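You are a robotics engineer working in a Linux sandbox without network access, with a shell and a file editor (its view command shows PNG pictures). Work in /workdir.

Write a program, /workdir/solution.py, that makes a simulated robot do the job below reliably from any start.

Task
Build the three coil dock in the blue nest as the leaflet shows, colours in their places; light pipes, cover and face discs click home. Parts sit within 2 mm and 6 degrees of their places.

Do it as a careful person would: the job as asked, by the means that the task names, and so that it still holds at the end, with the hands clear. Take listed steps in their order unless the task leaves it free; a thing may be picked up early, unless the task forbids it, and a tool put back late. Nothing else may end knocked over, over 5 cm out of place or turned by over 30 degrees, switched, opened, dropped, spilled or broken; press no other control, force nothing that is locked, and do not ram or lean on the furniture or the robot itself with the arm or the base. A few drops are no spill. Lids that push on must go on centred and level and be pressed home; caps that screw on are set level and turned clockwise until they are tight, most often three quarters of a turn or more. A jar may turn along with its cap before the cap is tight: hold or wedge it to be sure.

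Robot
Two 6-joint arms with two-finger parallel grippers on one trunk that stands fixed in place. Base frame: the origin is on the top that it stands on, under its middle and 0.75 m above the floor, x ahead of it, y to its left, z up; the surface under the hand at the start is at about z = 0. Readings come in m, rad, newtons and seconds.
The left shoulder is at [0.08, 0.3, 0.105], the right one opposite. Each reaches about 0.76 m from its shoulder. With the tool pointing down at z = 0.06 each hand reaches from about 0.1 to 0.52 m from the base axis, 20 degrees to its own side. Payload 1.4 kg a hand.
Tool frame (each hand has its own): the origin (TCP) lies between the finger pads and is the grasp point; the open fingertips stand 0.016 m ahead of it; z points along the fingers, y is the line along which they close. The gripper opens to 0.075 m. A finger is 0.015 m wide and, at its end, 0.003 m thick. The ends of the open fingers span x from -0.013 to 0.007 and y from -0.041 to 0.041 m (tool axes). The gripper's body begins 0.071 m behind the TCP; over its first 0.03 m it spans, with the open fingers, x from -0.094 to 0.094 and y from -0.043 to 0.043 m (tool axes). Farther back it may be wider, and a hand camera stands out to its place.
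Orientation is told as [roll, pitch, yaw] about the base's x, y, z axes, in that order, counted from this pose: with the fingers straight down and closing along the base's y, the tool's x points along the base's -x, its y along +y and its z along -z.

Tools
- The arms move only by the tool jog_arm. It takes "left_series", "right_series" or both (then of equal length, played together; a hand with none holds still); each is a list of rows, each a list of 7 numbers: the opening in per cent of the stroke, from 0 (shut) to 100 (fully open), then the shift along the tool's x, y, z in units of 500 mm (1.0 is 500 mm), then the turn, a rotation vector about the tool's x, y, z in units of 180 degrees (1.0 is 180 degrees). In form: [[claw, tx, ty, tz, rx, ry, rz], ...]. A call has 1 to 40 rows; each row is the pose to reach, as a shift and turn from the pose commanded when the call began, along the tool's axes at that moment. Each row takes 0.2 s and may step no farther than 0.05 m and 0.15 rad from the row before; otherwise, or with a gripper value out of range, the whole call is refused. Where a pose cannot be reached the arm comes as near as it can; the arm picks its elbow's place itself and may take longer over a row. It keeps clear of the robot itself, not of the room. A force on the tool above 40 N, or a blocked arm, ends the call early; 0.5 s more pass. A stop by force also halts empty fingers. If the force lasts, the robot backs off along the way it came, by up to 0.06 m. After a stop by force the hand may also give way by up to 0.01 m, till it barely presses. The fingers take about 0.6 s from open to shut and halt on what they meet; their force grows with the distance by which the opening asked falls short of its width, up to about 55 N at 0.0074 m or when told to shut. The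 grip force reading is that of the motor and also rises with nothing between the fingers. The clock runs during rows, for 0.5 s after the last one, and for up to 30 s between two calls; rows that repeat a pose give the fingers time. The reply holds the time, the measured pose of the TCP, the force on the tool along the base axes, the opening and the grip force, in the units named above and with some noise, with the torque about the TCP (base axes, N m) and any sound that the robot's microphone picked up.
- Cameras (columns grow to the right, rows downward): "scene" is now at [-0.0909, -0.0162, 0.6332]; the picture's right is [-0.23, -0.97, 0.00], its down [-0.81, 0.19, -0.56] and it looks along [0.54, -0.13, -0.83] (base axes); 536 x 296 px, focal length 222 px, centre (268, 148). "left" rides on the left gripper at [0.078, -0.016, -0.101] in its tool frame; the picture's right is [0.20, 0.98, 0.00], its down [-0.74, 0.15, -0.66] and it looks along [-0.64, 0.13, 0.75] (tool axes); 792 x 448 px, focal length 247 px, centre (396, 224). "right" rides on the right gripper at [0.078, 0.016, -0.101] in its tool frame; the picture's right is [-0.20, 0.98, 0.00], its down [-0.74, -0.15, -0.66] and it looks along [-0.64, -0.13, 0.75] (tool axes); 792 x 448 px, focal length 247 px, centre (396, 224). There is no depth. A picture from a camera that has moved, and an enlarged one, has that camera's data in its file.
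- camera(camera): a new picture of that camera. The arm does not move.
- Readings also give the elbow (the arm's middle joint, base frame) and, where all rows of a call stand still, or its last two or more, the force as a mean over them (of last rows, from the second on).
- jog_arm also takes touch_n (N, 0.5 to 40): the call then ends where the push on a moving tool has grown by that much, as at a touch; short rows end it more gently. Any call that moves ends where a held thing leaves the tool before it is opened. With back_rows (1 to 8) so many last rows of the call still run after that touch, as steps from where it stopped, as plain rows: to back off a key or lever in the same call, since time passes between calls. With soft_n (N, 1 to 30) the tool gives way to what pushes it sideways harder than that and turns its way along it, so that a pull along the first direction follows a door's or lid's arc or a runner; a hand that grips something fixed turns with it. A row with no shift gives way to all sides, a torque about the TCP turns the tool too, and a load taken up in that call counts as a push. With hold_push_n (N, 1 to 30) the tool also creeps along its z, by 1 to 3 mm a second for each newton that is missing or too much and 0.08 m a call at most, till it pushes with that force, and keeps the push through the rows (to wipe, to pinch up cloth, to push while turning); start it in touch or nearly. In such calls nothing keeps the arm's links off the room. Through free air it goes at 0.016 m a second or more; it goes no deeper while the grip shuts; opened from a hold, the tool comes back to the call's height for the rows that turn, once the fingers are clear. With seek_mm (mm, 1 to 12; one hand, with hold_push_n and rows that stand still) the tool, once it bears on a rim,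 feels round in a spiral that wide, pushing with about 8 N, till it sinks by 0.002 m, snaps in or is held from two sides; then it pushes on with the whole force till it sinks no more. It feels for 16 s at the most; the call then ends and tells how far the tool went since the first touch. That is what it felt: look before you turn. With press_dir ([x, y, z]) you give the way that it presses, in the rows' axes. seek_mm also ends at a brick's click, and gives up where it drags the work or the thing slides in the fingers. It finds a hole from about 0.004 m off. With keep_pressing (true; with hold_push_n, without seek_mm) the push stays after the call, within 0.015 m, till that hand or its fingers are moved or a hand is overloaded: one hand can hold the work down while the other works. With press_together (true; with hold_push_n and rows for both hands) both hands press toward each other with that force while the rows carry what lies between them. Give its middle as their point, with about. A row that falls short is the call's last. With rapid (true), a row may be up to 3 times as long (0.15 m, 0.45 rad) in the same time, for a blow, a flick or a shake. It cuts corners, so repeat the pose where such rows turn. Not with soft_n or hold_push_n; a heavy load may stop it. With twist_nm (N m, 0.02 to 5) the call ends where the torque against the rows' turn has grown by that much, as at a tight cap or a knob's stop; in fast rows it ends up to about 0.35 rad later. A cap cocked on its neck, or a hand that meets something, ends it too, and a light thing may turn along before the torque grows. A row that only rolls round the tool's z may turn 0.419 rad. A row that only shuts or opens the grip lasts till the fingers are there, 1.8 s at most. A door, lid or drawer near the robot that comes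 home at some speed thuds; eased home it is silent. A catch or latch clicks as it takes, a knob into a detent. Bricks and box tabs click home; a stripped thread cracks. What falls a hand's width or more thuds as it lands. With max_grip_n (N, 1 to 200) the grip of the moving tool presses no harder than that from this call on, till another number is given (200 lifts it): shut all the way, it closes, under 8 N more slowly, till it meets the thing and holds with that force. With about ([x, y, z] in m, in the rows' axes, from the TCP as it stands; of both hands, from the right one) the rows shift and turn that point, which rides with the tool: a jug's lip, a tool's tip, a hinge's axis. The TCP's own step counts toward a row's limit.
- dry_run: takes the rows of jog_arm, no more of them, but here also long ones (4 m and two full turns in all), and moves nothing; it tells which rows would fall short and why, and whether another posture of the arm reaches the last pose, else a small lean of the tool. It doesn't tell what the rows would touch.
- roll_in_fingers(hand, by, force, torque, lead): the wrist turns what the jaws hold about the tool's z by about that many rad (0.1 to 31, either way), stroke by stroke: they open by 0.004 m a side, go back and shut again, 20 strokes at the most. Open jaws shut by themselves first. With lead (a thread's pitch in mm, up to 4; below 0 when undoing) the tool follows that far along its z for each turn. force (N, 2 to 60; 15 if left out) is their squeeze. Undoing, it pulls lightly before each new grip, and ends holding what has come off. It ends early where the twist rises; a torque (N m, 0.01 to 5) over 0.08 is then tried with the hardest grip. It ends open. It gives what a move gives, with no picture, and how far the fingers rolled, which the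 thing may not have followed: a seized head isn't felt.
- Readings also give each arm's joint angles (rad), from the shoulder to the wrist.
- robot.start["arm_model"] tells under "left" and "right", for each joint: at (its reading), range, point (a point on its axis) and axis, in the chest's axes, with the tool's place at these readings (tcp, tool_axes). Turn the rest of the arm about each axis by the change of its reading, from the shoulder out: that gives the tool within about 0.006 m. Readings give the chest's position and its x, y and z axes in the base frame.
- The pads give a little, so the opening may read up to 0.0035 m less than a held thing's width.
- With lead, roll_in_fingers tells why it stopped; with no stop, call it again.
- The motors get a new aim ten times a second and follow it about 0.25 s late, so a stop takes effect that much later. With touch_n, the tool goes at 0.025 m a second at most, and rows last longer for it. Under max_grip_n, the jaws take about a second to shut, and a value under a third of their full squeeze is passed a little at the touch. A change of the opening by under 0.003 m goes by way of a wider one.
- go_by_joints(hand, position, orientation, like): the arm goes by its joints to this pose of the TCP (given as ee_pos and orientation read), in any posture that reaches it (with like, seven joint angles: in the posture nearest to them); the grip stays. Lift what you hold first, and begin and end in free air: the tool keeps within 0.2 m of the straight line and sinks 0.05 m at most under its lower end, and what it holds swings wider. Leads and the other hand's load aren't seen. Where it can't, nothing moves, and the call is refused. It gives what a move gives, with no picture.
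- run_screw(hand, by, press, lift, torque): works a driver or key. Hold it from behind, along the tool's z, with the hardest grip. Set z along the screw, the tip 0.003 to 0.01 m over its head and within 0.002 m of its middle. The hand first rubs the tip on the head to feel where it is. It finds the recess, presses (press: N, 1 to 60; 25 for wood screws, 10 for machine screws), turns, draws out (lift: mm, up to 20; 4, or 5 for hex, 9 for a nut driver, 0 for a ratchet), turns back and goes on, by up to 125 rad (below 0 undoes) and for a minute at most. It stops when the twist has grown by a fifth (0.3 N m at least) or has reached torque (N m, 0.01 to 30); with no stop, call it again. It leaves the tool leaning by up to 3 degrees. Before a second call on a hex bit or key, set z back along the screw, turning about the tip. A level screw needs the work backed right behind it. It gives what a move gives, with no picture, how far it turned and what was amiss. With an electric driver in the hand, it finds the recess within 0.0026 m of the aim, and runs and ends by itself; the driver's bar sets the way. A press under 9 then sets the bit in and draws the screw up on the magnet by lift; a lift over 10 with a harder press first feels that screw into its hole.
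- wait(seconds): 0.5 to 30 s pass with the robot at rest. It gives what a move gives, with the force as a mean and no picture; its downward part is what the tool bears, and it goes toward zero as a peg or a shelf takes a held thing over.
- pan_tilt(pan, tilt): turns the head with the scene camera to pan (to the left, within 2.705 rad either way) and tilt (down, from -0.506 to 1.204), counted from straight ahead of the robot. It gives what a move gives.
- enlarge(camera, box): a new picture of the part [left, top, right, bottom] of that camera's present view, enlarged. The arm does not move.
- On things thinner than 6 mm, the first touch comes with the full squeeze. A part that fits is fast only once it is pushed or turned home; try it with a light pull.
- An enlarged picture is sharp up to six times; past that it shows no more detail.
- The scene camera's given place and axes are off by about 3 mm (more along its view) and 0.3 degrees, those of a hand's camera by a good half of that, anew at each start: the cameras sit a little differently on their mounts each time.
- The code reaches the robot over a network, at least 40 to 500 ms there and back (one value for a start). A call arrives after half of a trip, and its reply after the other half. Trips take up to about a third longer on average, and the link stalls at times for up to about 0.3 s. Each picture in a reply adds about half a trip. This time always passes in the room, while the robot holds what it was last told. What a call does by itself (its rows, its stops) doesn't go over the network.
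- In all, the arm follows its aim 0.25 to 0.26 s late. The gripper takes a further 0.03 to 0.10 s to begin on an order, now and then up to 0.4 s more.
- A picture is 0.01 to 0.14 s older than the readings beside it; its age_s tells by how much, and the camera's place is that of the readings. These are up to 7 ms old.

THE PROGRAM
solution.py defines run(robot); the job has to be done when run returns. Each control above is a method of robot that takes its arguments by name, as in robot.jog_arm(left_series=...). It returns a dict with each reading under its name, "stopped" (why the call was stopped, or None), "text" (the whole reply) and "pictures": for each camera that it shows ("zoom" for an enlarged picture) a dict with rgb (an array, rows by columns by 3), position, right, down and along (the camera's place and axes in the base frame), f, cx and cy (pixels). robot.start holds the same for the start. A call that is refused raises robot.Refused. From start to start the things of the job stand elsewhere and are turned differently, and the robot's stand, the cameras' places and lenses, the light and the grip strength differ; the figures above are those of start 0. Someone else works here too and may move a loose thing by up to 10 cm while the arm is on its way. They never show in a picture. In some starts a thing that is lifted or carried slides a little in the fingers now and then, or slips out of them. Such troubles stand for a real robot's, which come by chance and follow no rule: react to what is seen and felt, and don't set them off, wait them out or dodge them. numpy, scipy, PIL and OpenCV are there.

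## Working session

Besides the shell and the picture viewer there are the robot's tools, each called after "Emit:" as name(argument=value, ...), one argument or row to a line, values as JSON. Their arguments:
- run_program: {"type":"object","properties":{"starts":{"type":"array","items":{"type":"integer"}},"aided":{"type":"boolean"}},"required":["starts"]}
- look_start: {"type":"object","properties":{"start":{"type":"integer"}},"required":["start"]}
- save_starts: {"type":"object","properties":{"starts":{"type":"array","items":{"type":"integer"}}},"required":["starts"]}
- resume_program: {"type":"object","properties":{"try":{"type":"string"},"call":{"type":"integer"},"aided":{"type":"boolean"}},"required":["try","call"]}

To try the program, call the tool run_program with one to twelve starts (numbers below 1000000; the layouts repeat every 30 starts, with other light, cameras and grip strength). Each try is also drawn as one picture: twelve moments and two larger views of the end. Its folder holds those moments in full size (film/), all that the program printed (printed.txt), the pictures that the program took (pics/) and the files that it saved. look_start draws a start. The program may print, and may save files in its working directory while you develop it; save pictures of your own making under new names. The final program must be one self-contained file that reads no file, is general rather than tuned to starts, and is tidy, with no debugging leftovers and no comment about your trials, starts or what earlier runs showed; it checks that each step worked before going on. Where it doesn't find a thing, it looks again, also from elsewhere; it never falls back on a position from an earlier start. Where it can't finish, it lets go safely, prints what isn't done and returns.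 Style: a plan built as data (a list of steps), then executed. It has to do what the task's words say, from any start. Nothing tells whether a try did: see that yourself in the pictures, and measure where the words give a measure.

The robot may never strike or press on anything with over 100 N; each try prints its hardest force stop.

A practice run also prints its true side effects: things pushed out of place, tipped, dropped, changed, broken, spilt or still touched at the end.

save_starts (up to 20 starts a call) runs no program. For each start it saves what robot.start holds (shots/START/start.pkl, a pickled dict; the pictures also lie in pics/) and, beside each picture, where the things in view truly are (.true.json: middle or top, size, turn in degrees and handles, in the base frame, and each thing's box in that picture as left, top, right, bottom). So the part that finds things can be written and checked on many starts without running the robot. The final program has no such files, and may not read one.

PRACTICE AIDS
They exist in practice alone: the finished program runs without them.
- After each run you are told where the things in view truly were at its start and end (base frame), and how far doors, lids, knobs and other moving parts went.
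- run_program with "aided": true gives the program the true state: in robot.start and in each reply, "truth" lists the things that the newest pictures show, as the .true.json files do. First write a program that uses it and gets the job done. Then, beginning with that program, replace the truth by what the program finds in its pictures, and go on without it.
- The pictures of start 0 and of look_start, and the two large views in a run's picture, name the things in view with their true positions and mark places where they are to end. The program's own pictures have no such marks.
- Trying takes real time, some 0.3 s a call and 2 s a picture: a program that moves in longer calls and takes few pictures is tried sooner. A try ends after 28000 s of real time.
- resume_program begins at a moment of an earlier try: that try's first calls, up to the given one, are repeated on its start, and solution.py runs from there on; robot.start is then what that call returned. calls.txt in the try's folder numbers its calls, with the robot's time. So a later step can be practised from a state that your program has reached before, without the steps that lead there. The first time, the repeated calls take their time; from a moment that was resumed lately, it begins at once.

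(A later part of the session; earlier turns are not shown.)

```bash
cd /workdir && ls && wc -l src/*.py hooks/*.py && cat build.sh
```

```text
__pycache__
build.sh
dev.py
ed.py
exp
hooks
ov.py
pics
runs
shots
solution.py
src
start0
tile.py
view
  102 src/00_head.py
  172 src/10_shape.py
  182 src/20_fit.py
   97 src/22_chart.py
  166 src/25_parts.py
  128 src/27_plan.py
   59 src/30_arm.py
   72 src/40_belief.py
  228 src/50_robot.py
  250 src/60_room.py
  139 src/70_scene.py
  158 src/80_work.py
   40 hooks/aided.py
    4 hooks/collect.py
   61 hooks/log.py
 1858 total
#!/bin/bash
# build.sh [hook ...]  -> solution.py
cd /workdir; cat src/*.py > solution.py; for h in "$@"; do cat hooks/$h.py >> solution.py; done; python -m py_compile solution.py && wc -l solution.py
```

```bash
cd /workdir && cat src/00_head.py src/10_shape.py src/20_fit.py
```

```text
"""Builds the three coil dock in the blue nest, in the order of its leaflet.

The head camera maps the bench. Every grasp and every placing is then aimed with the hand's own
camera, by fitting the known outline of the part, and of what it goes on, to enlarged pictures.
Lengths are in metres, except in the drawings of the parts, which are in millimetres.
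"""
import itertools
from collections import Counter, namedtuple
from dataclasses import dataclass

import cv2
import numpy as np
from scipy import ndimage
from scipy.spatial import ConvexHull
from scipy.spatial.transform import Rotation

MM = 1e-3
DEG = np.pi / 180
UP = np.array([0.0, 0.0, 1.0])


class Trouble(Exception):
    """A step did not work out as it should."""


# ---------------------------------------------------------------- poses

def turn(vector):
    return cv2.Rodrigues(np.asarray(vector, float))[0]


def turn_x(angle):
    return turn([angle, 0, 0])


def turn_y(angle):
    return turn([0, angle, 0])


def turn_z(angle):
    return turn([0, 0, angle])


def turn_vector(rotation):
    return Rotation.from_matrix(rotation).as_rotvec()


def pose(rotation=None, position=(0, 0, 0)):
    out = np.eye(4)
    out[:3, 3] = position
    if rotation is not None:
        out[:3, :3] = rotation
    return out


def inverse(a):
    return pose(a[:3, :3].T, -a[:3, :3].T @ a[:3, 3])


def apply(a, points):
    return np.asarray(points) @ a[:3, :3].T + a[:3, 3]


def moved(a, step):
    """Pose a after a turn step[:3] and a shift step[3:], both in its own axes."""
    return a @ pose(turn(step[:3]), step[3:])


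def step_between(a, b):
    d = inverse(a) @ b
    return np.r_[turn_vector(d[:3, :3]), d[:3, 3]]


def shifted(a, shift):
    return pose(a[:3, :3], a[:3, 3] + shift)


def level(x, y, z=0.0, yaw=0.0):
    return pose(turn_z(yaw), (x, y, z))


def yaw_of(a):
    return np.arctan2(a[1, 0], a[0, 0])


def angle_between(u, v):
    return np.arctan2(np.linalg.norm(np.cross(u, v)), np.dot(u, v))


def wrapped(angle, period=2 * np.pi):
    return (angle + period / 2) % period - period / 2


def skew(v):
    return np.array([[0, -v[2], v[1]], [v[2], 0, -v[0]], [-v[1], v[0], 0]])


def carry_steps(a):
    """Matrix that takes a small step of frame X to the same motion as a step of frame X @ a."""
    back = a[:3, :3].T
    return np.block([[back, np.zeros((3, 3))], [-back @ skew(a[:3, 3]), back]])



# ---------------------------------------------------------------- outlines of things

BRIGHT = np.array([0.58, 0.58, 0.58])
DARK = -BRIGHT
PALE = np.array([0.95, -0.3, -0.1])
ORANGE = np.array([0.95, 0.15, -0.3])
BLUE = np.array([0.0, -0.55, 0.85])
GREEN = np.array([-0.3, 0.85, -0.5])
ANY = np.zeros(3)
ALWAYS, INSIDE, OUTSIDE = 0, 1, -1


class Drum(namedtuple("Drum", "middle radius bottom top bore", defaults=[0.0])):
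    """An upright cylinder, perhaps with a bore of that radius."""

    def shifted(self, shift):
        return self._replace(middle=self.middle + shift[:2], bottom=self.bottom + shift[2],
                             top=self.top + shift[2])

    def distances(self, points):
        aside = np.linalg.norm(points[:, :2] - self.middle, axis=1) - self.radius
        return np.maximum(aside, np.maximum(self.bottom - points[:, 2], points[:, 2] - self.top))

    def stops(self, points, rays, grow):
        offset, flat = points[:, :2] - self.middle, (rays[:, :2] ** 2).sum(1)
        middle = -(offset * rays[:, :2]).sum(1) / flat
        square = middle ** 2 - ((offset ** 2).sum(1) - (self.radius + grow) ** 2) / flat
        half = np.sqrt(np.maximum(square, 0))
        ends = np.sort((np.array([self.bottom - grow, self.top + grow]) - points[:, 2:]) / rays[:, 2:])
        enter, leave = np.maximum(middle - half, ends[:, 0]), np.minimum(middle + half, ends[:, 1])
        stopped = enter.clip(0) < leave.clip(0, 1)
        return stopped & ~self.passes(points, rays, grow) if self.bore else stopped

    def passes(self, points, rays, grow):
        """Which rays leave by the bore without meeting its wall."""
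        ends = [points + rays * ((z - points[:, 2:]) / rays[:, 2:]).clip(0) for z in (self.bottom, self.top)]
        return np.all([np.linalg.norm(end[:, :2] - self.middle, axis=1) < self.bore - grow
                       for end in ends], axis=0)


class Hull(namedtuple("Hull", "planes holes")):
    """A convex solid, with the bores of drums as the holes through it."""

    def shifted(self, shift):
        normals = self.planes[:, :3]
        return Hull(np.c_[normals, self.planes[:, 3] - normals @ shift],
                    [hole.shifted(shift) for hole in self.holes])

    def distances(self, points):
        return (points @ self.planes[:, :3].T + self.planes[:, 3]).max(1)

    def stops(self, points, rays, grow):
        rate = rays @ self.planes[:, :3].T
        crossing = (grow - self.planes[:, 3] - points @ self.planes[:, :3].T) / rate
        stopped = (np.where(rate < 0, crossing, 0).max(1, initial=0)
                   < np.where(rate > 0, crossing, 1).min(1, initial=1))
        for hole in self.holes:
            stopped &= ~hole.passes(points, rays, grow)
        return stopped


def circle(radius, z, count=12, x=0.0, y=0.0):
    angle = np.arange(count) * 2 * np.pi / count
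    return np.c_[x + radius * np.cos(angle), y + radius * np.sin(angle), np.full(count, z)]


def lattice(*axes):
    return np.array(list(itertools.product(*axes)), float)


class Shape:
    """Edges of a thing, and the solids that can hide edges. Drawn in millimetres.

    An edge's tint is the colour by which its inner side differs from its outer side. Some edges
    show only to an eye that is INSIDE or OUTSIDE of them.
    """

    def __init__(self):
        self.edges, self.shafts, self.solids = [], [], []
        self.bounds = np.zeros((0, 3))

    def _enclose(self, corners):
        corners = np.vstack([self.bounds, corners])
        self.bounds = np.array([corners.min(0), corners.max(0)])

    def _edge(self, points, tangents, inward, tint, shows):
        parts = np.broadcast_arrays(points * MM, tangents, inward, tint)
        self.edges.append(np.c_[np.hstack(parts), np.full(len(points), shows)])

    def line(self, a, b, inward, tint=ANY, pitch=3.0, shows=ALWAYS):
        a, b = np.array(a, float), np.array(b, float)
        length = np.linalg.norm(b - a)
        count = max(2, int(length / pitch))
        share = (np.arange(count)[:, None] + 0.5) / count
        self._edge(a + share * (b - a), (b - a) / length, np.array(inward, float), tint, shows)

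    def frame(self, x0, x1, y0, y1, z, tint=ANY, pitch=3.0, corner=0.5, shows=ALWAYS):
        for y, inward in ((y0, 1), (y1, -1)):
            self.line((x0 + corner, y, z), (x1 - corner, y, z), (0, inward, 0), tint, pitch, shows)
        for x, inward in ((x0, 1), (x1, -1)):
            self.line((x, y0 + corner, z), (x, y1 - corner, z), (inward, 0, 0), tint, pitch, shows)

    def ring(self, x, y, z, radius, tint=ANY, count=24, shows=ALWAYS):
        out = circle(1, 0, count)
        self._edge((x, y, z) + radius * out, np.cross(UP, out), -out, tint, shows)

    def box(self, x0, x1, y0, y1, z0, z1, holes=()):
        """Holes are (x, radius) pairs on the middle line."""
        planes = np.c_[np.vstack([-np.eye(3), np.eye(3)]), np.array([x0, y0, z0, -x1, -y1, -z1]) * MM]
        self.solids.append(Hull(planes, [Drum(np.array([x, 0]) * MM, *np.array([bore, z0, z1, bore]) * MM)
                                         for x, bore in holes]))
        self._enclose(np.array([(x0, y0, z0), (x1, y1, z1)]) * MM)

    def hull(self, corners):
        self.solids.append(Hull(ConvexHull(np.array(corners) * MM).equations, []))
        self._enclose(np.array(corners) * MM)

    def drum(self, x, y, radius, z0, z1, bore=0.0):
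        self.solids.append(Drum(np.array([x, y]) * MM, *np.array([radius, z0, z1, bore]) * MM))
        self._enclose(np.array([(x - radius, y - radius, z0), (x + radius, y + radius, z1)]) * MM)

    def shaft(self, x, y, radius, z0, z1, tint=ANY, count=8):
        """An upright cylinder whose flanks are seen as edges."""
        self.drum(x, y, radius, z0, z1)
        self.shafts.append((self.solids[-1], tint, count))

    def add(self, other, x=0.0, z=0.0, edges=True):
        """Takes in another shape, set down at x and z (millimetres)."""
        shift = np.array([x, 0, z]) * MM
        self.solids += [solid.shifted(shift) for solid in other.solids]
        self._enclose(other.bounds + shift)
        if edges:
            self.edges += [edge + np.r_[shift, np.zeros(10)] for edge in other.edges]
            self.shafts += [(drum.shifted(shift), tint, count) for drum, tint, count in other.shafts]
        return self

    def corners(self, grow=0.0):
        return lattice(*(self.bounds + [[-grow], [grow]]).T)

    def span(self):
        return np.ptp(np.vstack(self.edges)[:, :3], axis=0).max()

    def distances(self, points):
        """How far the points lie outside the solids, at least."""
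        return np.min([solid.distances(points) for solid in self.solids], axis=0)

    def samples(self, eye):
        """Rows of point, tangent, inward and tint, for the edges that show from the eye."""
        rows = np.vstack(self.edges)
        rows = [rows[rows[:, 12] * ((eye - rows[:, :3]) * rows[:, 6:9]).sum(1) >= 0, :12]]
        for drum, tint, count in self.shafts:
            toward = eye[:2] - drum.middle
            if np.linalg.norm(toward) > 1.5 * drum.radius:
                spread = np.arccos(drum.radius / np.linalg.norm(toward))
                heights = np.linspace(drum.bottom, drum.top, 2 * count + 1)[1::2, None]
                for angle in np.arctan2(toward[1], toward[0]) + np.array([-spread, spread]):
                    out = np.array([np.cos(angle), np.sin(angle), 0])
                    points = np.r_[drum.middle, 0] + drum.radius * out + heights * UP
                    rows.append(np.hstack(np.broadcast_arrays(points, UP, -out, tint)))
        rows = np.vstack(rows)
        return rows[~self.hides(rows[:, :3], eye)]

    def hides(self, points, eye, grow=-0.2 * MM):
        """Which points have one of the solids between them and the eye."""
        rays = eye - points
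        rays[np.abs(rays) < 1e-9] = 1e-9
        hidden = np.zeros(len(points), bool)
        for solid in self.solids:
            hidden |= solid.stops(points, rays, grow)
        return hidden

# ---------------------------------------------------------------- fitting outlines to pictures

class Picture:
    def __init__(self, data):
        self.rgb = np.asarray(data["rgb"])
        self.image = self.rgb.astype(np.float32)
        self.kept = {0: self.image}
        self.f, self.centre = data["f"], np.array([data["cx"], data["cy"]])
        self.size = np.array(self.rgb.shape[1::-1])
        axes = np.c_[data["right"], data["down"], data["along"]]
        self.pose = pose(Rotation.from_matrix(axes).as_matrix(), data["position"])

    def project(self, points):
        """Pixels of points given in the camera's frame."""
        return self.centre + self.f * points[..., :2] / np.maximum(points[..., 2:], 1e-3)

    def inside(self, pixels, margin=3):
        return ((pixels >= margin) & (pixels <= self.size - margin)).all(-1)

    def colours(self, pixels, blur=0.0):
        blur = round(3 * blur) / 3
        if blur not in self.kept:
            self.kept[blur] = cv2.GaussianBlur(self.image, (0, 0), blur)
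        grid = (pixels - 0.5).astype(np.float32)
        return cv2.remap(self.kept[blur], grid[..., 0], grid[..., 1], cv2.INTER_LINEAR,
                         borderMode=cv2.BORDER_REPLICATE)

    def slopes(self, blur, shrink):
        """Colour gradients down and across a shrunk and blurred copy, evened out for brightness."""
        if (key := ("slopes", round(4 * np.log(blur)), shrink)) not in self.kept:
            small = cv2.resize(self.image, None, fx=1 / shrink, fy=1 / shrink, interpolation=cv2.INTER_AREA)
            smooth = cv2.GaussianBlur(small, (0, 0), blur / shrink)
            gain = 100 * max(1.0, 0.8 * blur) / shrink / (60 + smooth.mean(2, keepdims=True))
            self.kept[key] = [slope * gain for slope in np.gradient(smooth, axis=(0, 1))]


Fit = namedtuple("Fit", "pose step information support count")


class Fitter:
    """Finds a shape's pose in the camera's frame from pictures taken from one place.

    Blinds are (shape, pose) pairs of other things that may stand in front of it.
    """

    def __init__(self, pictures, shape, blinds=()):
        self.pictures = sorted(pictures, key=lambda picture: -picture.f)
        self.shape, self.blinds = shape, blinds

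    def seen(self, where):
        """Per picture, the visible edge samples that no sharper picture shows."""
        rows = self.shape.samples(inverse(where)[:3, 3])
        points = apply(where, rows[:, :3])
        free = points[:, 2] > 0.03
        for shape, place in self.blinds:
            back = inverse(place)
            free &= ~shape.hides(apply(back, points), back[:3, 3], grow=0.7 * MM)
        for picture in self.pictures:
            mine = free & picture.inside(picture.project(points), 5)
            free &= ~mine
            if mine.any():
                yield picture, rows[mine]

    @staticmethod
    def outline(picture, rows, where):
        """Pixels, inward normals, and how far along these the pixels move per step of the pose."""
        points = apply(where, rows[:, :3])
        pixels = picture.project(points)
        along = picture.project(apply(where, rows[:, :3] + 1e-4 * rows[:, 3:6])) - pixels
        inward = picture.project(apply(where, rows[:, :3] + 1e-4 * rows[:, 6:9])) - pixels
        normals = along[:, ::-1] * (-1, 1) / (np.linalg.norm(along, axis=1, keepdims=True) + 1e-12)
        normals *= np.where((normals * inward).sum(1, keepdims=True) < 0, -1, 1)
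        depth = points[:, 2:]
        pull = np.c_[normals, -(normals * points[:, :2] / depth).sum(1)] * picture.f / depth
        pull = pull @ where[:3, :3]
        return pixels, normals, np.c_[np.cross(rows[:, :3], pull), pull]

    @staticmethod
    def strengths(picture, rows, pixels, normals, offsets, blur):
        """How much like the expected edge the picture is at the offsets along each normal."""
        tangents = normals[:, ::-1] * (-1, 1)
        lines = pixels[:, None] + offsets[None, :, None] * normals[:, None]
        spread = max(1.5, 1.5 * blur)
        grid = np.concatenate([lines + k * spread * tangents[:, None] for k in (-1, 0, 1)], 1)
        profile = picture.colours(grid, blur).reshape(len(rows), 3, len(offsets), 3).mean(1)
        rise = np.gradient(profile, offsets, axis=1) * max(1.0, 0.8 * blur)
        rise *= 100 / (60 + profile.mean(2, keepdims=True))
        return Fitter.likeness(rise, rows[:, None, 9:12]) * picture.inside(lines, 1)

    @staticmethod
    def likeness(rise, tint):
        """An edge of another tint than expected still counts, but for less."""
        size = np.sqrt(np.einsum("...c,...c", rise, rise))
        return np.maximum(np.einsum("...c,...c", rise, tint), np.where(tint.any(-1), 0.15, 0.7) * size)

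    def scores(self, where, steps, grain):
        """How well each of many trial steps away from a pose fits, judged at a grain (metres)."""
        score = np.zeros(len(steps))
        turns = where[:3, :3] @ Rotation.from_rotvec(steps[:, :3]).as_matrix()
        shifts = apply(where, steps[:, 3:])
        for picture, rows in self.seen(where):
            rows = rows[::1 + len(rows) // 160]
            _, normals, _ = self.outline(picture, rows, where)
            blur = max(0.8, 0.6 * grain * picture.f / np.linalg.norm(where[:3, 3]))
            shrink = max(1, int(blur / 1.5))
            slope_v, slope_u = picture.slopes(blur, shrink)
            pixels = picture.project(rows[:, :3] @ turns.transpose(0, 2, 1) + shifts[:, None])
            last = np.array(slope_u.shape[1::-1]) - 1
            u, v = np.moveaxis(np.clip(pixels / shrink, 0, last).astype(int), -1, 0)
            rise = slope_u[v, u] * normals[:, :1] + slope_v[v, u] * normals[:, 1:]
            strength = self.likeness(rise, rows[:, 9:12])
            score += np.where(picture.inside(pixels, 0), strength / (strength + 5), 0.3).sum(1)
        return score

    def doubt(self, where, spread):
        """How far the outline may lie from where it is expected, in metres."""
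        squares = [np.einsum("ni,ij,nj->n", pull, spread, pull) / picture.f ** 2
                   for picture, rows in self.seen(where)
                   for pull in [self.outline(picture, rows, where)[2]]]
        return np.sqrt(np.hstack(squares).mean()) * np.linalg.norm(where[:3, 3]) if squares else 0.0

    def locate(self, guess, spread):
        """The best fit within the spread: trial poses are drawn, and the best ones followed up."""
        doubt, size = self.doubt(guess, spread), self.shape.span()
        draws = np.random.default_rng(0).standard_normal((3000, 6)) @ np.linalg.cholesky(spread).T
        starts, fine = [guess], max(0.7 * MM, 0.01 * size)
        if doubt > 0.7 * fine:
            grain = np.clip(doubt / 3, fine, 0.12 * size)
            order = np.argsort(-self.scores(guess, 1.3 * draws, grain))
            starts = [self.narrow(moved(guess, 1.3 * draws[k]), draws[:500] / doubt, grain, fine)
                      for k in order[:4]]
        fits = [self.refine(guess, spread, 1.2 * fine, start) for start in starts]
        return max(fits, key=lambda fit: fit.support * np.sqrt(fit.count) * np.exp(
            -0.004 * fit.step @ np.linalg.solve(spread, fit.step)))

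    def narrow(self, where, draws, grain, fine):
        """Climbs to the best fit near a pose, at an ever finer grain."""
        for width in np.geomspace(grain, fine, 2 + int(grain > 2 * fine)):
            steps = 1.2 * width * draws
            where = moved(where, steps[np.argsort(-self.scores(where, steps, width))[:4]].mean(0))
        return where

    def matches(self, where, reach):
        """Per picture: samples, their pull on the pose, offsets to the edges and trust in these."""
        for picture, rows in self.seen(where):
            pixels, normals, pull = self.outline(picture, rows, where)
            sigma = max(0.9, reach * picture.f / np.linalg.norm(where[:3, 3]))
            offsets = np.linspace(-1, 1, 25) * (2.5 * sigma + 2)
            strength = self.strengths(picture, rows, pixels, normals, offsets, 0.3 * sigma)
            before, here, after = strength[:, :-2], strength[:, 1:-1], strength[:, 2:]
            peak = (here > before) & (here >= after)
            bend = np.minimum(before - 2 * here + after, -1e-6)
            places = offsets[1:-1] + peak * 0.5 * (before - after) / bend * (offsets[1] - offsets[0])
            odds = peak * here ** 2 / (here ** 2 + 25) * np.sqrt(here / 10 + 0.2)
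            odds = odds * np.exp(-0.5 * (places / sigma) ** 2)
            total = odds.sum(1)
            miss = (odds * places).sum(1) / (total + 1e-9)
            yield picture, rows, pull, miss, total / (total + 0.1), sigma

    def refine(self, guess, spread, reach=1.5 * MM, start=None):
        """Draws the outline onto the edges. Spread is the guess's covariance, in its own axes."""
        prior = np.linalg.inv(spread)
        where = guess if start is None else start
        information, support, count = np.zeros((6, 6)), 0.0, 0
        for width in np.r_[np.geomspace(reach, 0.2 * MM, 7), 0.2 * MM, 0.2 * MM]:
            information, drive, found, count = np.zeros((6, 6)), np.zeros(6), 0.0, 0
            for picture, rows, pull, miss, trust, sigma in self.matches(where, width):
                weight = trust / (sigma + 0.5) ** 2
                information += (pull * weight[:, None]).T @ pull
                drive += pull.T @ (weight * miss)
                found, count = found + trust.sum(), count + len(rows)
            share = min(1.0, 120 / max(count, 1))
            information, support = information * share, found / max(count, 1)
            drive = drive * share - prior @ step_between(guess, where)
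            where = moved(where, np.linalg.solve(information + prior, drive))
        return Fit(where, step_between(guess, where), information, support, count)


def spread_of(tilt, yaw, across, height):
    return np.diag(np.square([tilt, tilt, yaw, across, across, height]))
```

```bash
cd /workdir && cat src/22_chart.py src/25_parts.py src/27_plan.py
```

```text
# ---------------------------------------------------------------- finding things by their colours

class Paint:
    """Ranges of redness, blueness and brightness, as logarithms of ratios."""
    BENCH = (-2.0, -0.27), (-0.19, 0.08), (-0.9, 0.8)
    BLUE = (-0.9, -0.1), (0.2, 1.0), (-0.8, 1.0)
    GREEN = (-1.4, -0.3), (-0.8, -0.22), (-0.8, 0.6)
    ORANGE = (0.28, 0.8), (-1.2, -0.27), (-0.7, 1.0)
    RED = (0.6, 1.6), (-0.35, 0.15), (-0.7, 0.8)
    YELLOW = (-0.05, 0.33), (-2.0, -0.5), (-0.2, 1.0)
    PINK = (0.14, 0.5), (-0.04, 0.25), (0.1, 1.1)
    WHITE = (-0.25, 0.16), (-0.17, 0.15), (0.33, 2.0)
    SNOW = (-0.25, 0.16), (-0.17, 0.15), (0.65, 2.0)
    GREY = (-0.22, 0.12), (-0.07, 0.2), (0.15, 0.85)
    SLATE = (-0.22, 0.14), (-0.06, 0.2), (-0.9, 0.35)
    BLACK = (-0.4, 0.25), (-0.2, 0.22), (-4.0, -0.15)


# At least that share of the points (millimetres) has the paint, or else lacks it.
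Patch = namedtuple("Patch", "paint least points has", defaults=[True])


def lacks(paint, least, points):
    return Patch(paint, least, points, False)


class Chart:
    """The bench as seen from one place, redrawn from straight above."""
    CELL = 1.5 * MM
    XS, YS = np.arange(-0.06, 0.8, CELL), np.arange(-0.87, 0.87, CELL)

    def __init__(self, pictures, camera):
        self.eye, self.masks = camera[:3, 3], {}
        colours = np.zeros((len(self.XS), len(self.YS), 3), np.float32)
        self.shown = np.zeros(colours.shape[:2], bool)
        plane = np.stack(np.broadcast_arrays(self.XS[:, None], self.YS, 0), -1)
        local = apply(inverse(camera), plane).astype(np.float32)
        steep = np.linalg.norm(local, axis=2) < 2.4 * self.eye[2]
        for picture in pictures:
            pixels = picture.project(local)
            inside = picture.inside(pixels, 1) & steep
            colours[inside] = picture.colours(pixels, 0.6)[inside]
            self.shown |= inside
        red, green, blue = np.log(colours + 8).transpose(2, 0, 1)
        brightness = np.log(colours.mean(2) + 8)
        bench = self.shown & (red - green < -0.4) & (np.abs(blue - green + 0.06) < 0.13)
        self.tones = red - green, blue - green, brightness - (np.median(brightness[bench]) if bench.any() else 0)

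    def mask(self, paint):
        if paint not in self.masks:
            self.masks[paint] = self.shown & np.all([(low < tone) & (tone < high) for tone, (low, high)
                                                     in zip(self.tones, paint)], axis=0)
        return self.masks[paint]

    def shares(self, patch, spots, height):
        """For each spot (x, y, yaw), the share of the patch's points that look as they should."""
        x, y, z = (patch.points.T * MM).astype(np.float32)
        scale = self.eye[2] / (self.eye[2] - height - z)
        found = []
        for some in np.array_split(spots.astype(np.float32), 1 + len(spots) * len(x) // 400000):
            cos, sin = np.cos(some[:, 2:]), np.sin(some[:, 2:])
            places = some[:, :1] + cos * x - sin * y, some[:, 1:2] + sin * x + cos * y
            cells = tuple(np.rint((eye + scale * (place - eye) - axis[0]) / self.CELL).astype(int)
                          .clip(0, len(axis) - 1)
                          for place, eye, axis in zip(places, self.eye, (self.XS, self.YS)))
            found.append((self.shown[cells] & (self.mask(patch.paint)[cells] == patch.has)).mean(1))
        return np.concatenate(found)

    def search(self, patches, period, height):
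        """Poses in which the patches match, best first. The first patch is round the middle."""
        size = max(np.abs(patch.points[:, :2]).max() for patch in patches) * MM
        step = np.clip(size / 50, self.CELL, 4 * MM)
        spots = np.stack(np.meshgrid(np.arange(0, 0.72, step), np.arange(-0.8, 0.8, step), 0), -1)
        spots = spots.reshape(-1, 3)
        spots = spots[self.shares(patches[0], spots, height) >= patches[0].least]
        yaws = np.arange(0, period or 1e-3, 2 * step / size)
        spots = (spots[:, None] + yaws[:, None] * UP).reshape(-1, 3)
        scores = np.zeros(len(spots))
        for patch in patches[1:]:
            shares = self.shares(patch, spots, height)
            good = shares >= patch.least
            spots, scores = spots[good], (scores + shares)[good]
        while len(spots):
            best = spots[np.argmax(scores)]
            off = np.c_[spots[:, :2] - best[:2], wrapped(spots[:, 2] - best[2], period or 1)]
            near = (np.hypot(off[:, 0], off[:, 1]) < 0.7 * size) & (np.abs(off[:, 2]) < 1)
            x, y, yaw = best + off[near & (scores > scores.max() - 0.05)].mean(0)
            yield level(x, y, height, yaw)
            spots, scores = spots[~near], scores[~near]

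    def bench_extent(self):
        """The least and the greatest x and y at which the bench shows."""
        rows, columns = np.nonzero(ndimage.binary_opening(self.mask(Paint.BENCH), np.ones((15, 15))))
        return np.array([(axis[cells.min()], axis[cells.max()])
                         for axis, cells in ((self.XS, rows), (self.YS, columns))]).T


# ---------------------------------------------------------------- drawings of the parts

POSTS, SOCKETS, FAN_PLACE = (-72, 2, 76), (-35, 39, 113), -114
NEST_TOP = 10.2


def leaflet_point(across, up):
    return np.array([0.5 * up, across, 0.866 * up])


def leaflet_shape():
    s = Shape()
    corners = [leaflet_point(*corner) for corner in ((-213, 0), (213, 0), (213, 304), (-213, 304))]
    for k in range(4):
        s.line(corners[k - 1], corners[k], corners[k - 2] - corners[k - 1], BRIGHT, 10)
    s.hull(corners + [(200, -213, 0), (200, 213, 0)])
    return s


def nest_shape():
    s = Shape()
    s.frame(-155, 155, -44.8, 44.8, 10, BLUE, pitch=5)
    s.box(-155, 155, -44.8, 44.8, 0, 10)
    s.frame(-154.1, -142.9, -28, 28, 11.1, ORANGE)
    for a in (-1, 1):
        ridges = [(*sorted((a * 136.9, a * 141.4)), -20, 20)]
        for b in (-1, 1):
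            s.ring(a * 147, b * 37, 11.5, 3.8, BRIGHT, 16)
            ridges.append((*sorted((a * 78, a * 122)), *sorted((b * 30.7, b * 35.3))))
        for ridge in ridges:
            s.frame(*ridge, 14.1, pitch=5)
            s.box(*ridge, 10, 14.1)
    return s


def floor_shape():
    s = Shape()
    s.frame(-135, 135, -29.3, 29.3, 2.4, DARK, pitch=5, shows=INSIDE)
    s.frame(-135, 135, -29.2, 29.2, 0.1, DARK, pitch=5, shows=OUTSIDE)
    s.box(-135, 135, -29.2, 29.2, 0, 2.4)
    s.frame(-129.7, 129.7, -24.8, 24.8, 8.2, pitch=8)
    s.box(-129.7, 129.7, -24.8, 24.8, 2, 8.2)
    s.frame(-129.2, -106, -22, 22, 11.6, ORANGE)
    s.box(-129.2, -106, -22, 22, 2, 11.6)
    for x in (-100, *SOCKETS):
        s.frame(x - 1.8, x + 1.8, -19.7, 19.7, 11.7, pitch=4)
        s.box(x - 1.8, x + 1.8, -19.7, 19.7, 2, 11.7)
    for x in POSTS:
        s.ring(x, 0, 11.6, 7.8)
        s.drum(x, 0, 7.8, 2, 11.6)
        s.shaft(x, 0, 3.8, 11.6, 30.4)
        s.ring(x, 0, 30.4, 3.8, count=16)
        s.ring(x, 0, 32, 2.3, count=12)
    return s


def board_shape():
    s = Shape()
    s.frame(-130, 130, -24.3, 24.3, 1.6, GREEN, pitch=5)
    s.box(-130, 130, -24.3, 24.3, 0, 1.6)
    for x in POSTS:
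        s.ring(x, 0, 1.6, 4.5, -GREEN, 16)
    for x in SOCKETS:
        s.ring(x, 0, 7.7, 7.2, shows=INSIDE)
        s.ring(x, 0, 7.7, 5.15, count=16)
        s.ring(x, 0, 1.6, 7.2, -GREEN)
        s.drum(x, 0, 7.2, 1.6, 7.7)
        for a in (-1, 1):
            s.frame(x + a * 6.5 - 3, x + a * 6.5 + 3, -a * 17 - 3, -a * 17 + 3, 2.4, -GREEN, 2)
    for half, tint in ((15.7, BRIGHT), (13.2, DARK)):
        s.frame(FAN_PLACE - half, FAN_PLACE + half, -half, half, 5, tint, corner=2)
    s.box(FAN_PLACE - 15.7, FAN_PLACE + 15.7, -15.7, 15.7, 1.6, 5)
    return s


def fan_shape():
    s = Shape()
    s.frame(-12.8, 12.8, -12.8, 12.8, 12.7, DARK, 1.5, 2, INSIDE)
    s.frame(-12.6, 12.6, -12.6, 12.6, 0.3, DARK, 1.5, 2, OUTSIDE)
    s.frame(-11, 11, -11, 11, 13, ANY, 2, 2, OUTSIDE)
    s.ring(0, 0, 12.5, 4.5, ORANGE, 32)
    s.box(-12.6, 12.6, -12.6, 12.6, 0.3, 12.5)
    return s


def pipe_shape():
    s = Shape()
    s.shaft(0, 0, 4.95, 0.7, 21.9, PALE, 14)
    s.ring(0, 0, 0.7, 4.95, PALE, 36)
    s.ring(0, 0, 21.9, 4.95, count=36)
    s.ring(0, 0, 24.1, 3.3, count=20)
    return s


def sink_shape():
    s = Shape()
    s.ring(0, 0, 10, 4.35, count=36)
    s.drum(0, 0, 11, 0, 10)
    for k in range(20):
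        spin = turn_z(k * np.pi / 10)
        for a in (-1, 1):
            s.line(spin @ (12, a * 1.2, 10), spin @ (16.6, a * 0.75, 10), spin @ (0, -a, 0), PALE, 1.6)
        s.line(spin @ (17, -0.4, 10), spin @ (17, 0.4, 10), spin @ (-1, 0, 0), PALE)
    return s


def disc_shape(radius, bottom, top, tint=ANY, bore=0.0):
    s = Shape()
    s.ring(0, 0, top, radius, tint, 56, INSIDE)
    s.ring(0, 0, bottom, radius, tint, 56, OUTSIDE)
    s.drum(0, 0, radius, bottom, top, bore)
    if bore:
        s.ring(0, 0, top, bore, count=20, shows=OUTSIDE)
    return s


def coil_shape(radius):
    s = disc_shape(radius, 0.1, 4, bore=4.35)
    s.ring(0, 0, 4, radius - 3.1, count=40)
    s.ring(0, 0, 4, 8.1)
    return s


def cover_shape():
    s = Shape()
    s.frame(-135, 135, -29, 29, 33, BRIGHT, pitch=5)
    s.frame(-135, 135, -29, 29, 0, BRIGHT, pitch=5)
    holes = [(x, 22.7) for x in POSTS] + [(x, 6) for x in SOCKETS]
    s.box(-135, 135, -29, 29, 30, 33, holes)
    for a in (-1, 1):
        s.box(*sorted((a * 131, a * 135)), -29, 29, 0, 31)
        s.box(-135, 135, *sorted((a * 25, a * 29)), 0, 31)
    for x, radius in holes:
        s.ring(x, 0, 33, radius, DARK, 8 + int(1.4 * radius))
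    for y in range(-15, 16, 5):
        s.frame(-126, -102, y - 1.1, y + 1.1, 33, DARK, pitch=6)
    return s


def face_shape():
    return disc_shape(26, 6, 11)


def finger_outline(half):
    """The edges of both fingers as their own camera sees them, half open by so many millimetres."""
    s = Shape()
    for a in (-1, 1):
        s.line((-7, a * half, 11.7), (-12.1, a * half, 6.9), (0, 0, -1), DARK, 1.2)
        s.line((-13.6, a * half, 5.4), (-36.2, a * half, -27), (1, 0, 0), DARK, 2)
        s.line((6, a * (half + 3), 11), (6, a * (half + 7.4), -13.4), (0, -a, 0), DARK, 1.5)
        s.line((6, a * (half + 7.4), -13.4), (6, a * (half + 21.8), -48), (0, -a, 0), DARK, 2)
    return s


def finger_solids(half):
    s = Shape()
    s.box(-94, 12, -60, 60, -100, -66)
    for a in (-1, 1):
        tip = [(7, 14, 3.2), (-6, 14, 3.2), (-13, 7, 4)]
        waist = [(7, -13.4, 7.6), (-27, -13.4, 7.6)]
        root = [(8, -66, 29), (-64, -66, 29)]
        for corners in (tip + waist, waist + root):
            s.hull([(x, a * (half + y), z) for x, z, thick in corners for y in (0, thick)])
    return s


# ---------------------------------------------------------------- the parts and the plan

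@dataclass(frozen=True)
class Grip:
    """Where the fingers take a part (millimetres), and by what steps they may turn round it."""
    width: float
    tips: float
    top: float
    x: float = 0.0
    period: float = 0.0
    cost: float = 0.0


@dataclass(frozen=True, eq=False)
class Kind:
    """A sort of thing: half its length and width, and its height, in millimetres.

    Period is the turn that maps it onto itself, zero for round parts. It may lie on a rack of the
    height shelf. Its guides begin at the height entry above its place; it is let go at drop.
    """
    name: str
    shape: Shape
    looks: tuple
    size: tuple
    period: float = 0.0
    grips: tuple = ()
    entry: float = 0.0
    drop: float = 0.0
    shelf: float = 0.0
    clicks: bool = False
    squeeze: float = 20.0


def circles(z, *radii):
    return np.vstack([circle(radius, z, 10) for radius in radii])


def border(length, width, z):
    return np.vstack([lattice(np.linspace(-length, length, 9), (-width, width), [z]),
                      lattice((-length, length), np.linspace(-width, width, 7), [z])])


def coil(colour, paint, radius):
    looks = (Patch(paint, 0.5, circles(4, 6.2)), Patch(Paint.ORANGE, 0.6, circles(4, radius / 2 + 2.5)),
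             Patch(paint, 0.3, circles(4, radius - 1.5)))
    grips = Grip(2 * radius, -1.5, 4), Grip(2 * radius, 0.7, 4, cost=3)
    return Kind(colour + " coil", coil_shape(radius), looks, (radius, radius, 4), 0, grips,
                entry=6.3, drop=2, shelf=15)


def face(colour, paint):
    looks = (Patch(paint, 1, circle(2, 11, 3)), Patch(paint, 0.9, circles(11, 12, 22)),
             lacks(paint, 0.7, circles(8, 33)))
    return Kind(colour + " face disc", face_shape(), looks, (26, 26, 11), 0, (Grip(52, 6.3, 11),),
                entry=6, clicks=True)


WHOLE = 2 * np.pi
LEAFLET = Kind("leaflet", leaflet_shape(), (
    Patch(Paint.WHITE, 0.6, np.array([leaflet_point(y, 8) for y in range(-20, 21, 10)])),
    lacks(Paint.WHITE, 0.6, lattice([-12], range(-200, 201, 50), [0])),
    Patch(Paint.WHITE, 0.7, np.array([leaflet_point(*p) for p in lattice(range(-208, 209, 52), (8, 50, 100))])),
    lacks(Paint.WHITE, 0.6, np.array([leaflet_point(*p) for p in lattice((-226, 226), (10, 40, 70, 100))]))),
    (200, 213, 263), WHOLE)
NEST = Kind("nest", nest_shape(), (
    Patch(Paint.BLUE, 0.1, circles(10, 40)),
    Patch(Paint.BLUE, 0.5, border(134, 40, 10)),
    lacks(Paint.BLUE, 0.8, border(162, 52, 8)),
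    Patch(Paint.ORANGE, 0, lattice([-148], range(-25, 26, 10), [11]))),
    (155, 45, 14), WHOLE)
FLOOR = Kind("floor", floor_shape(), (
    Patch(Paint.SLATE, 0.5, circles(8, 15)),
    Patch(Paint.ORANGE, 0.5, lattice((-123, -112), (-15, 0, 15), [11.6])),
    Patch(Paint.SLATE, 0.6, lattice((-90, -55, -15, 20, 58, 95, 125), (-19, 19), [8])),
    lacks(Paint.SLATE, 0.4, border(143, 37, 3))),
    (135, 29, 32), WHOLE, (Grip(7.8, 16, 30, x=2),), entry=4, shelf=7, squeeze=40)
BOARD = Kind("board", board_shape(), (
    Patch(Paint.GREEN, 0.6, circles(1.6, 14)),
    Patch(Paint.BLACK, 0.3, np.vstack([circle(6, 7.7, 4, x) for x in SOCKETS])),
    Patch(Paint.GREEN, 0.6, border(125, 20, 1.6)),
    lacks(Paint.GREEN, 0.8, border(137, 31, 1.6)),
    Patch(Paint.WHITE, 0, border(14.5, 14.5, 5) + (FAN_PLACE, 0, 0))),
    (130, 24.5, 8), WHOLE, (Grip(49, -5, 1.6, period=np.pi),), entry=20, shelf=14)
FAN = Kind("fan", fan_shape(), (
    Patch(Paint.ORANGE, 0.7, circle(1.5, 12.5, 4)),
    Patch(Paint.BLACK, 0.7, border(10, 10, 13)),
    lacks(Paint.BLACK, 0.25, border(16, 16, 8))),
    (13, 13, 13), WHOLE / 4, (Grip(26, 6.5, 13, period=WHOLE / 4),), entry=4.5)
PIPE = Kind("light pipe", pipe_shape(), (
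    Patch(Paint.WHITE, 0.75, circle(1.7, 24, 4)),
    lacks(Paint.WHITE, 0.5, circles(24, 8.5)),
    Patch(Paint.BENCH, 0.25, circles(24, 10, 14))),
    (5, 5, 24), 0, (Grip(10, 10, 22),), entry=6.1, clicks=True, squeeze=35)
SINK = Kind("heat sink", sink_shape(), (
    Patch(Paint.WHITE, 0.8, circles(10, 8)),
    lacks(Paint.WHITE, 0.5, circle(1, 10, 4)),
    lacks(Paint.WHITE, 0.6, circles(8, 23))),
    (17, 17, 10), 0, (Grip(34, 3, 10),), entry=18.3)
FERRITE = Kind("ferrite", disc_shape(21.9, 0.2, 1.8, DARK, 4.35), (
    Patch(Paint.BLACK, 0.9, circles(2, 10)),
    Patch(Paint.BLACK, 0.9, circles(2, 18)),
    lacks(Paint.BLACK, 0.7, circles(2, 26))),
    (22, 22, 2), 0, (Grip(44, -4, 2), Grip(44, 0.3, 2, cost=3)), entry=8.3, shelf=15.3)
COVER = Kind("cover", cover_shape(), (
    Patch(Paint.WHITE, 0.4, circles(33, 26)),
    lacks(Paint.WHITE, 0.8, lattice(POSTS, (-10, 10), [33])),
    Patch(Paint.WHITE, 0.8, lattice((-97, -35, 39, 105, 125), (-22, -14, 14, 22), [33])),
    lacks(Paint.SNOW, 0, lattice((-120, -114, -108), range(-15, 16, 5), [33])),
    lacks(Paint.WHITE, 0.3, border(142, 36, 33))),
    (135, 29, 33), WHOLE, (Grip(58, 16, 33, period=np.pi),), entry=11, clicks=True, squeeze=35)
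COILS = coil("blue", Paint.BLUE, 21.4), coil("yellow", Paint.YELLOW, 18), coil("red", Paint.RED, 14.35)
FACES = face("black", Paint.BLACK), face("grey", Paint.GREY), face("pink", Paint.PINK)

# A step puts a part x along the dock from its middle, and z above the nest's plate (millimetres).
Step = namedtuple("Step", "kind x z")
PLAN = [
    Step(FLOOR, 0, 0),
    Step(BOARD, 0, 12.1),
    Step(FAN, FAN_PLACE, 13.7),
    *(Step(PIPE, x, 13.7) for x in SOCKETS),
    *(Step(SINK, x, 13.7) for x in POSTS),
    *(Step(FERRITE, x, 23.7) for x in POSTS),
    *(Step(kind, x, 25.7) for kind, x in zip(COILS, POSTS)),
    Step(COVER, 0, 3),
    *(Step(kind, x, 30) for kind, x in zip(FACES, POSTS)),
]
```

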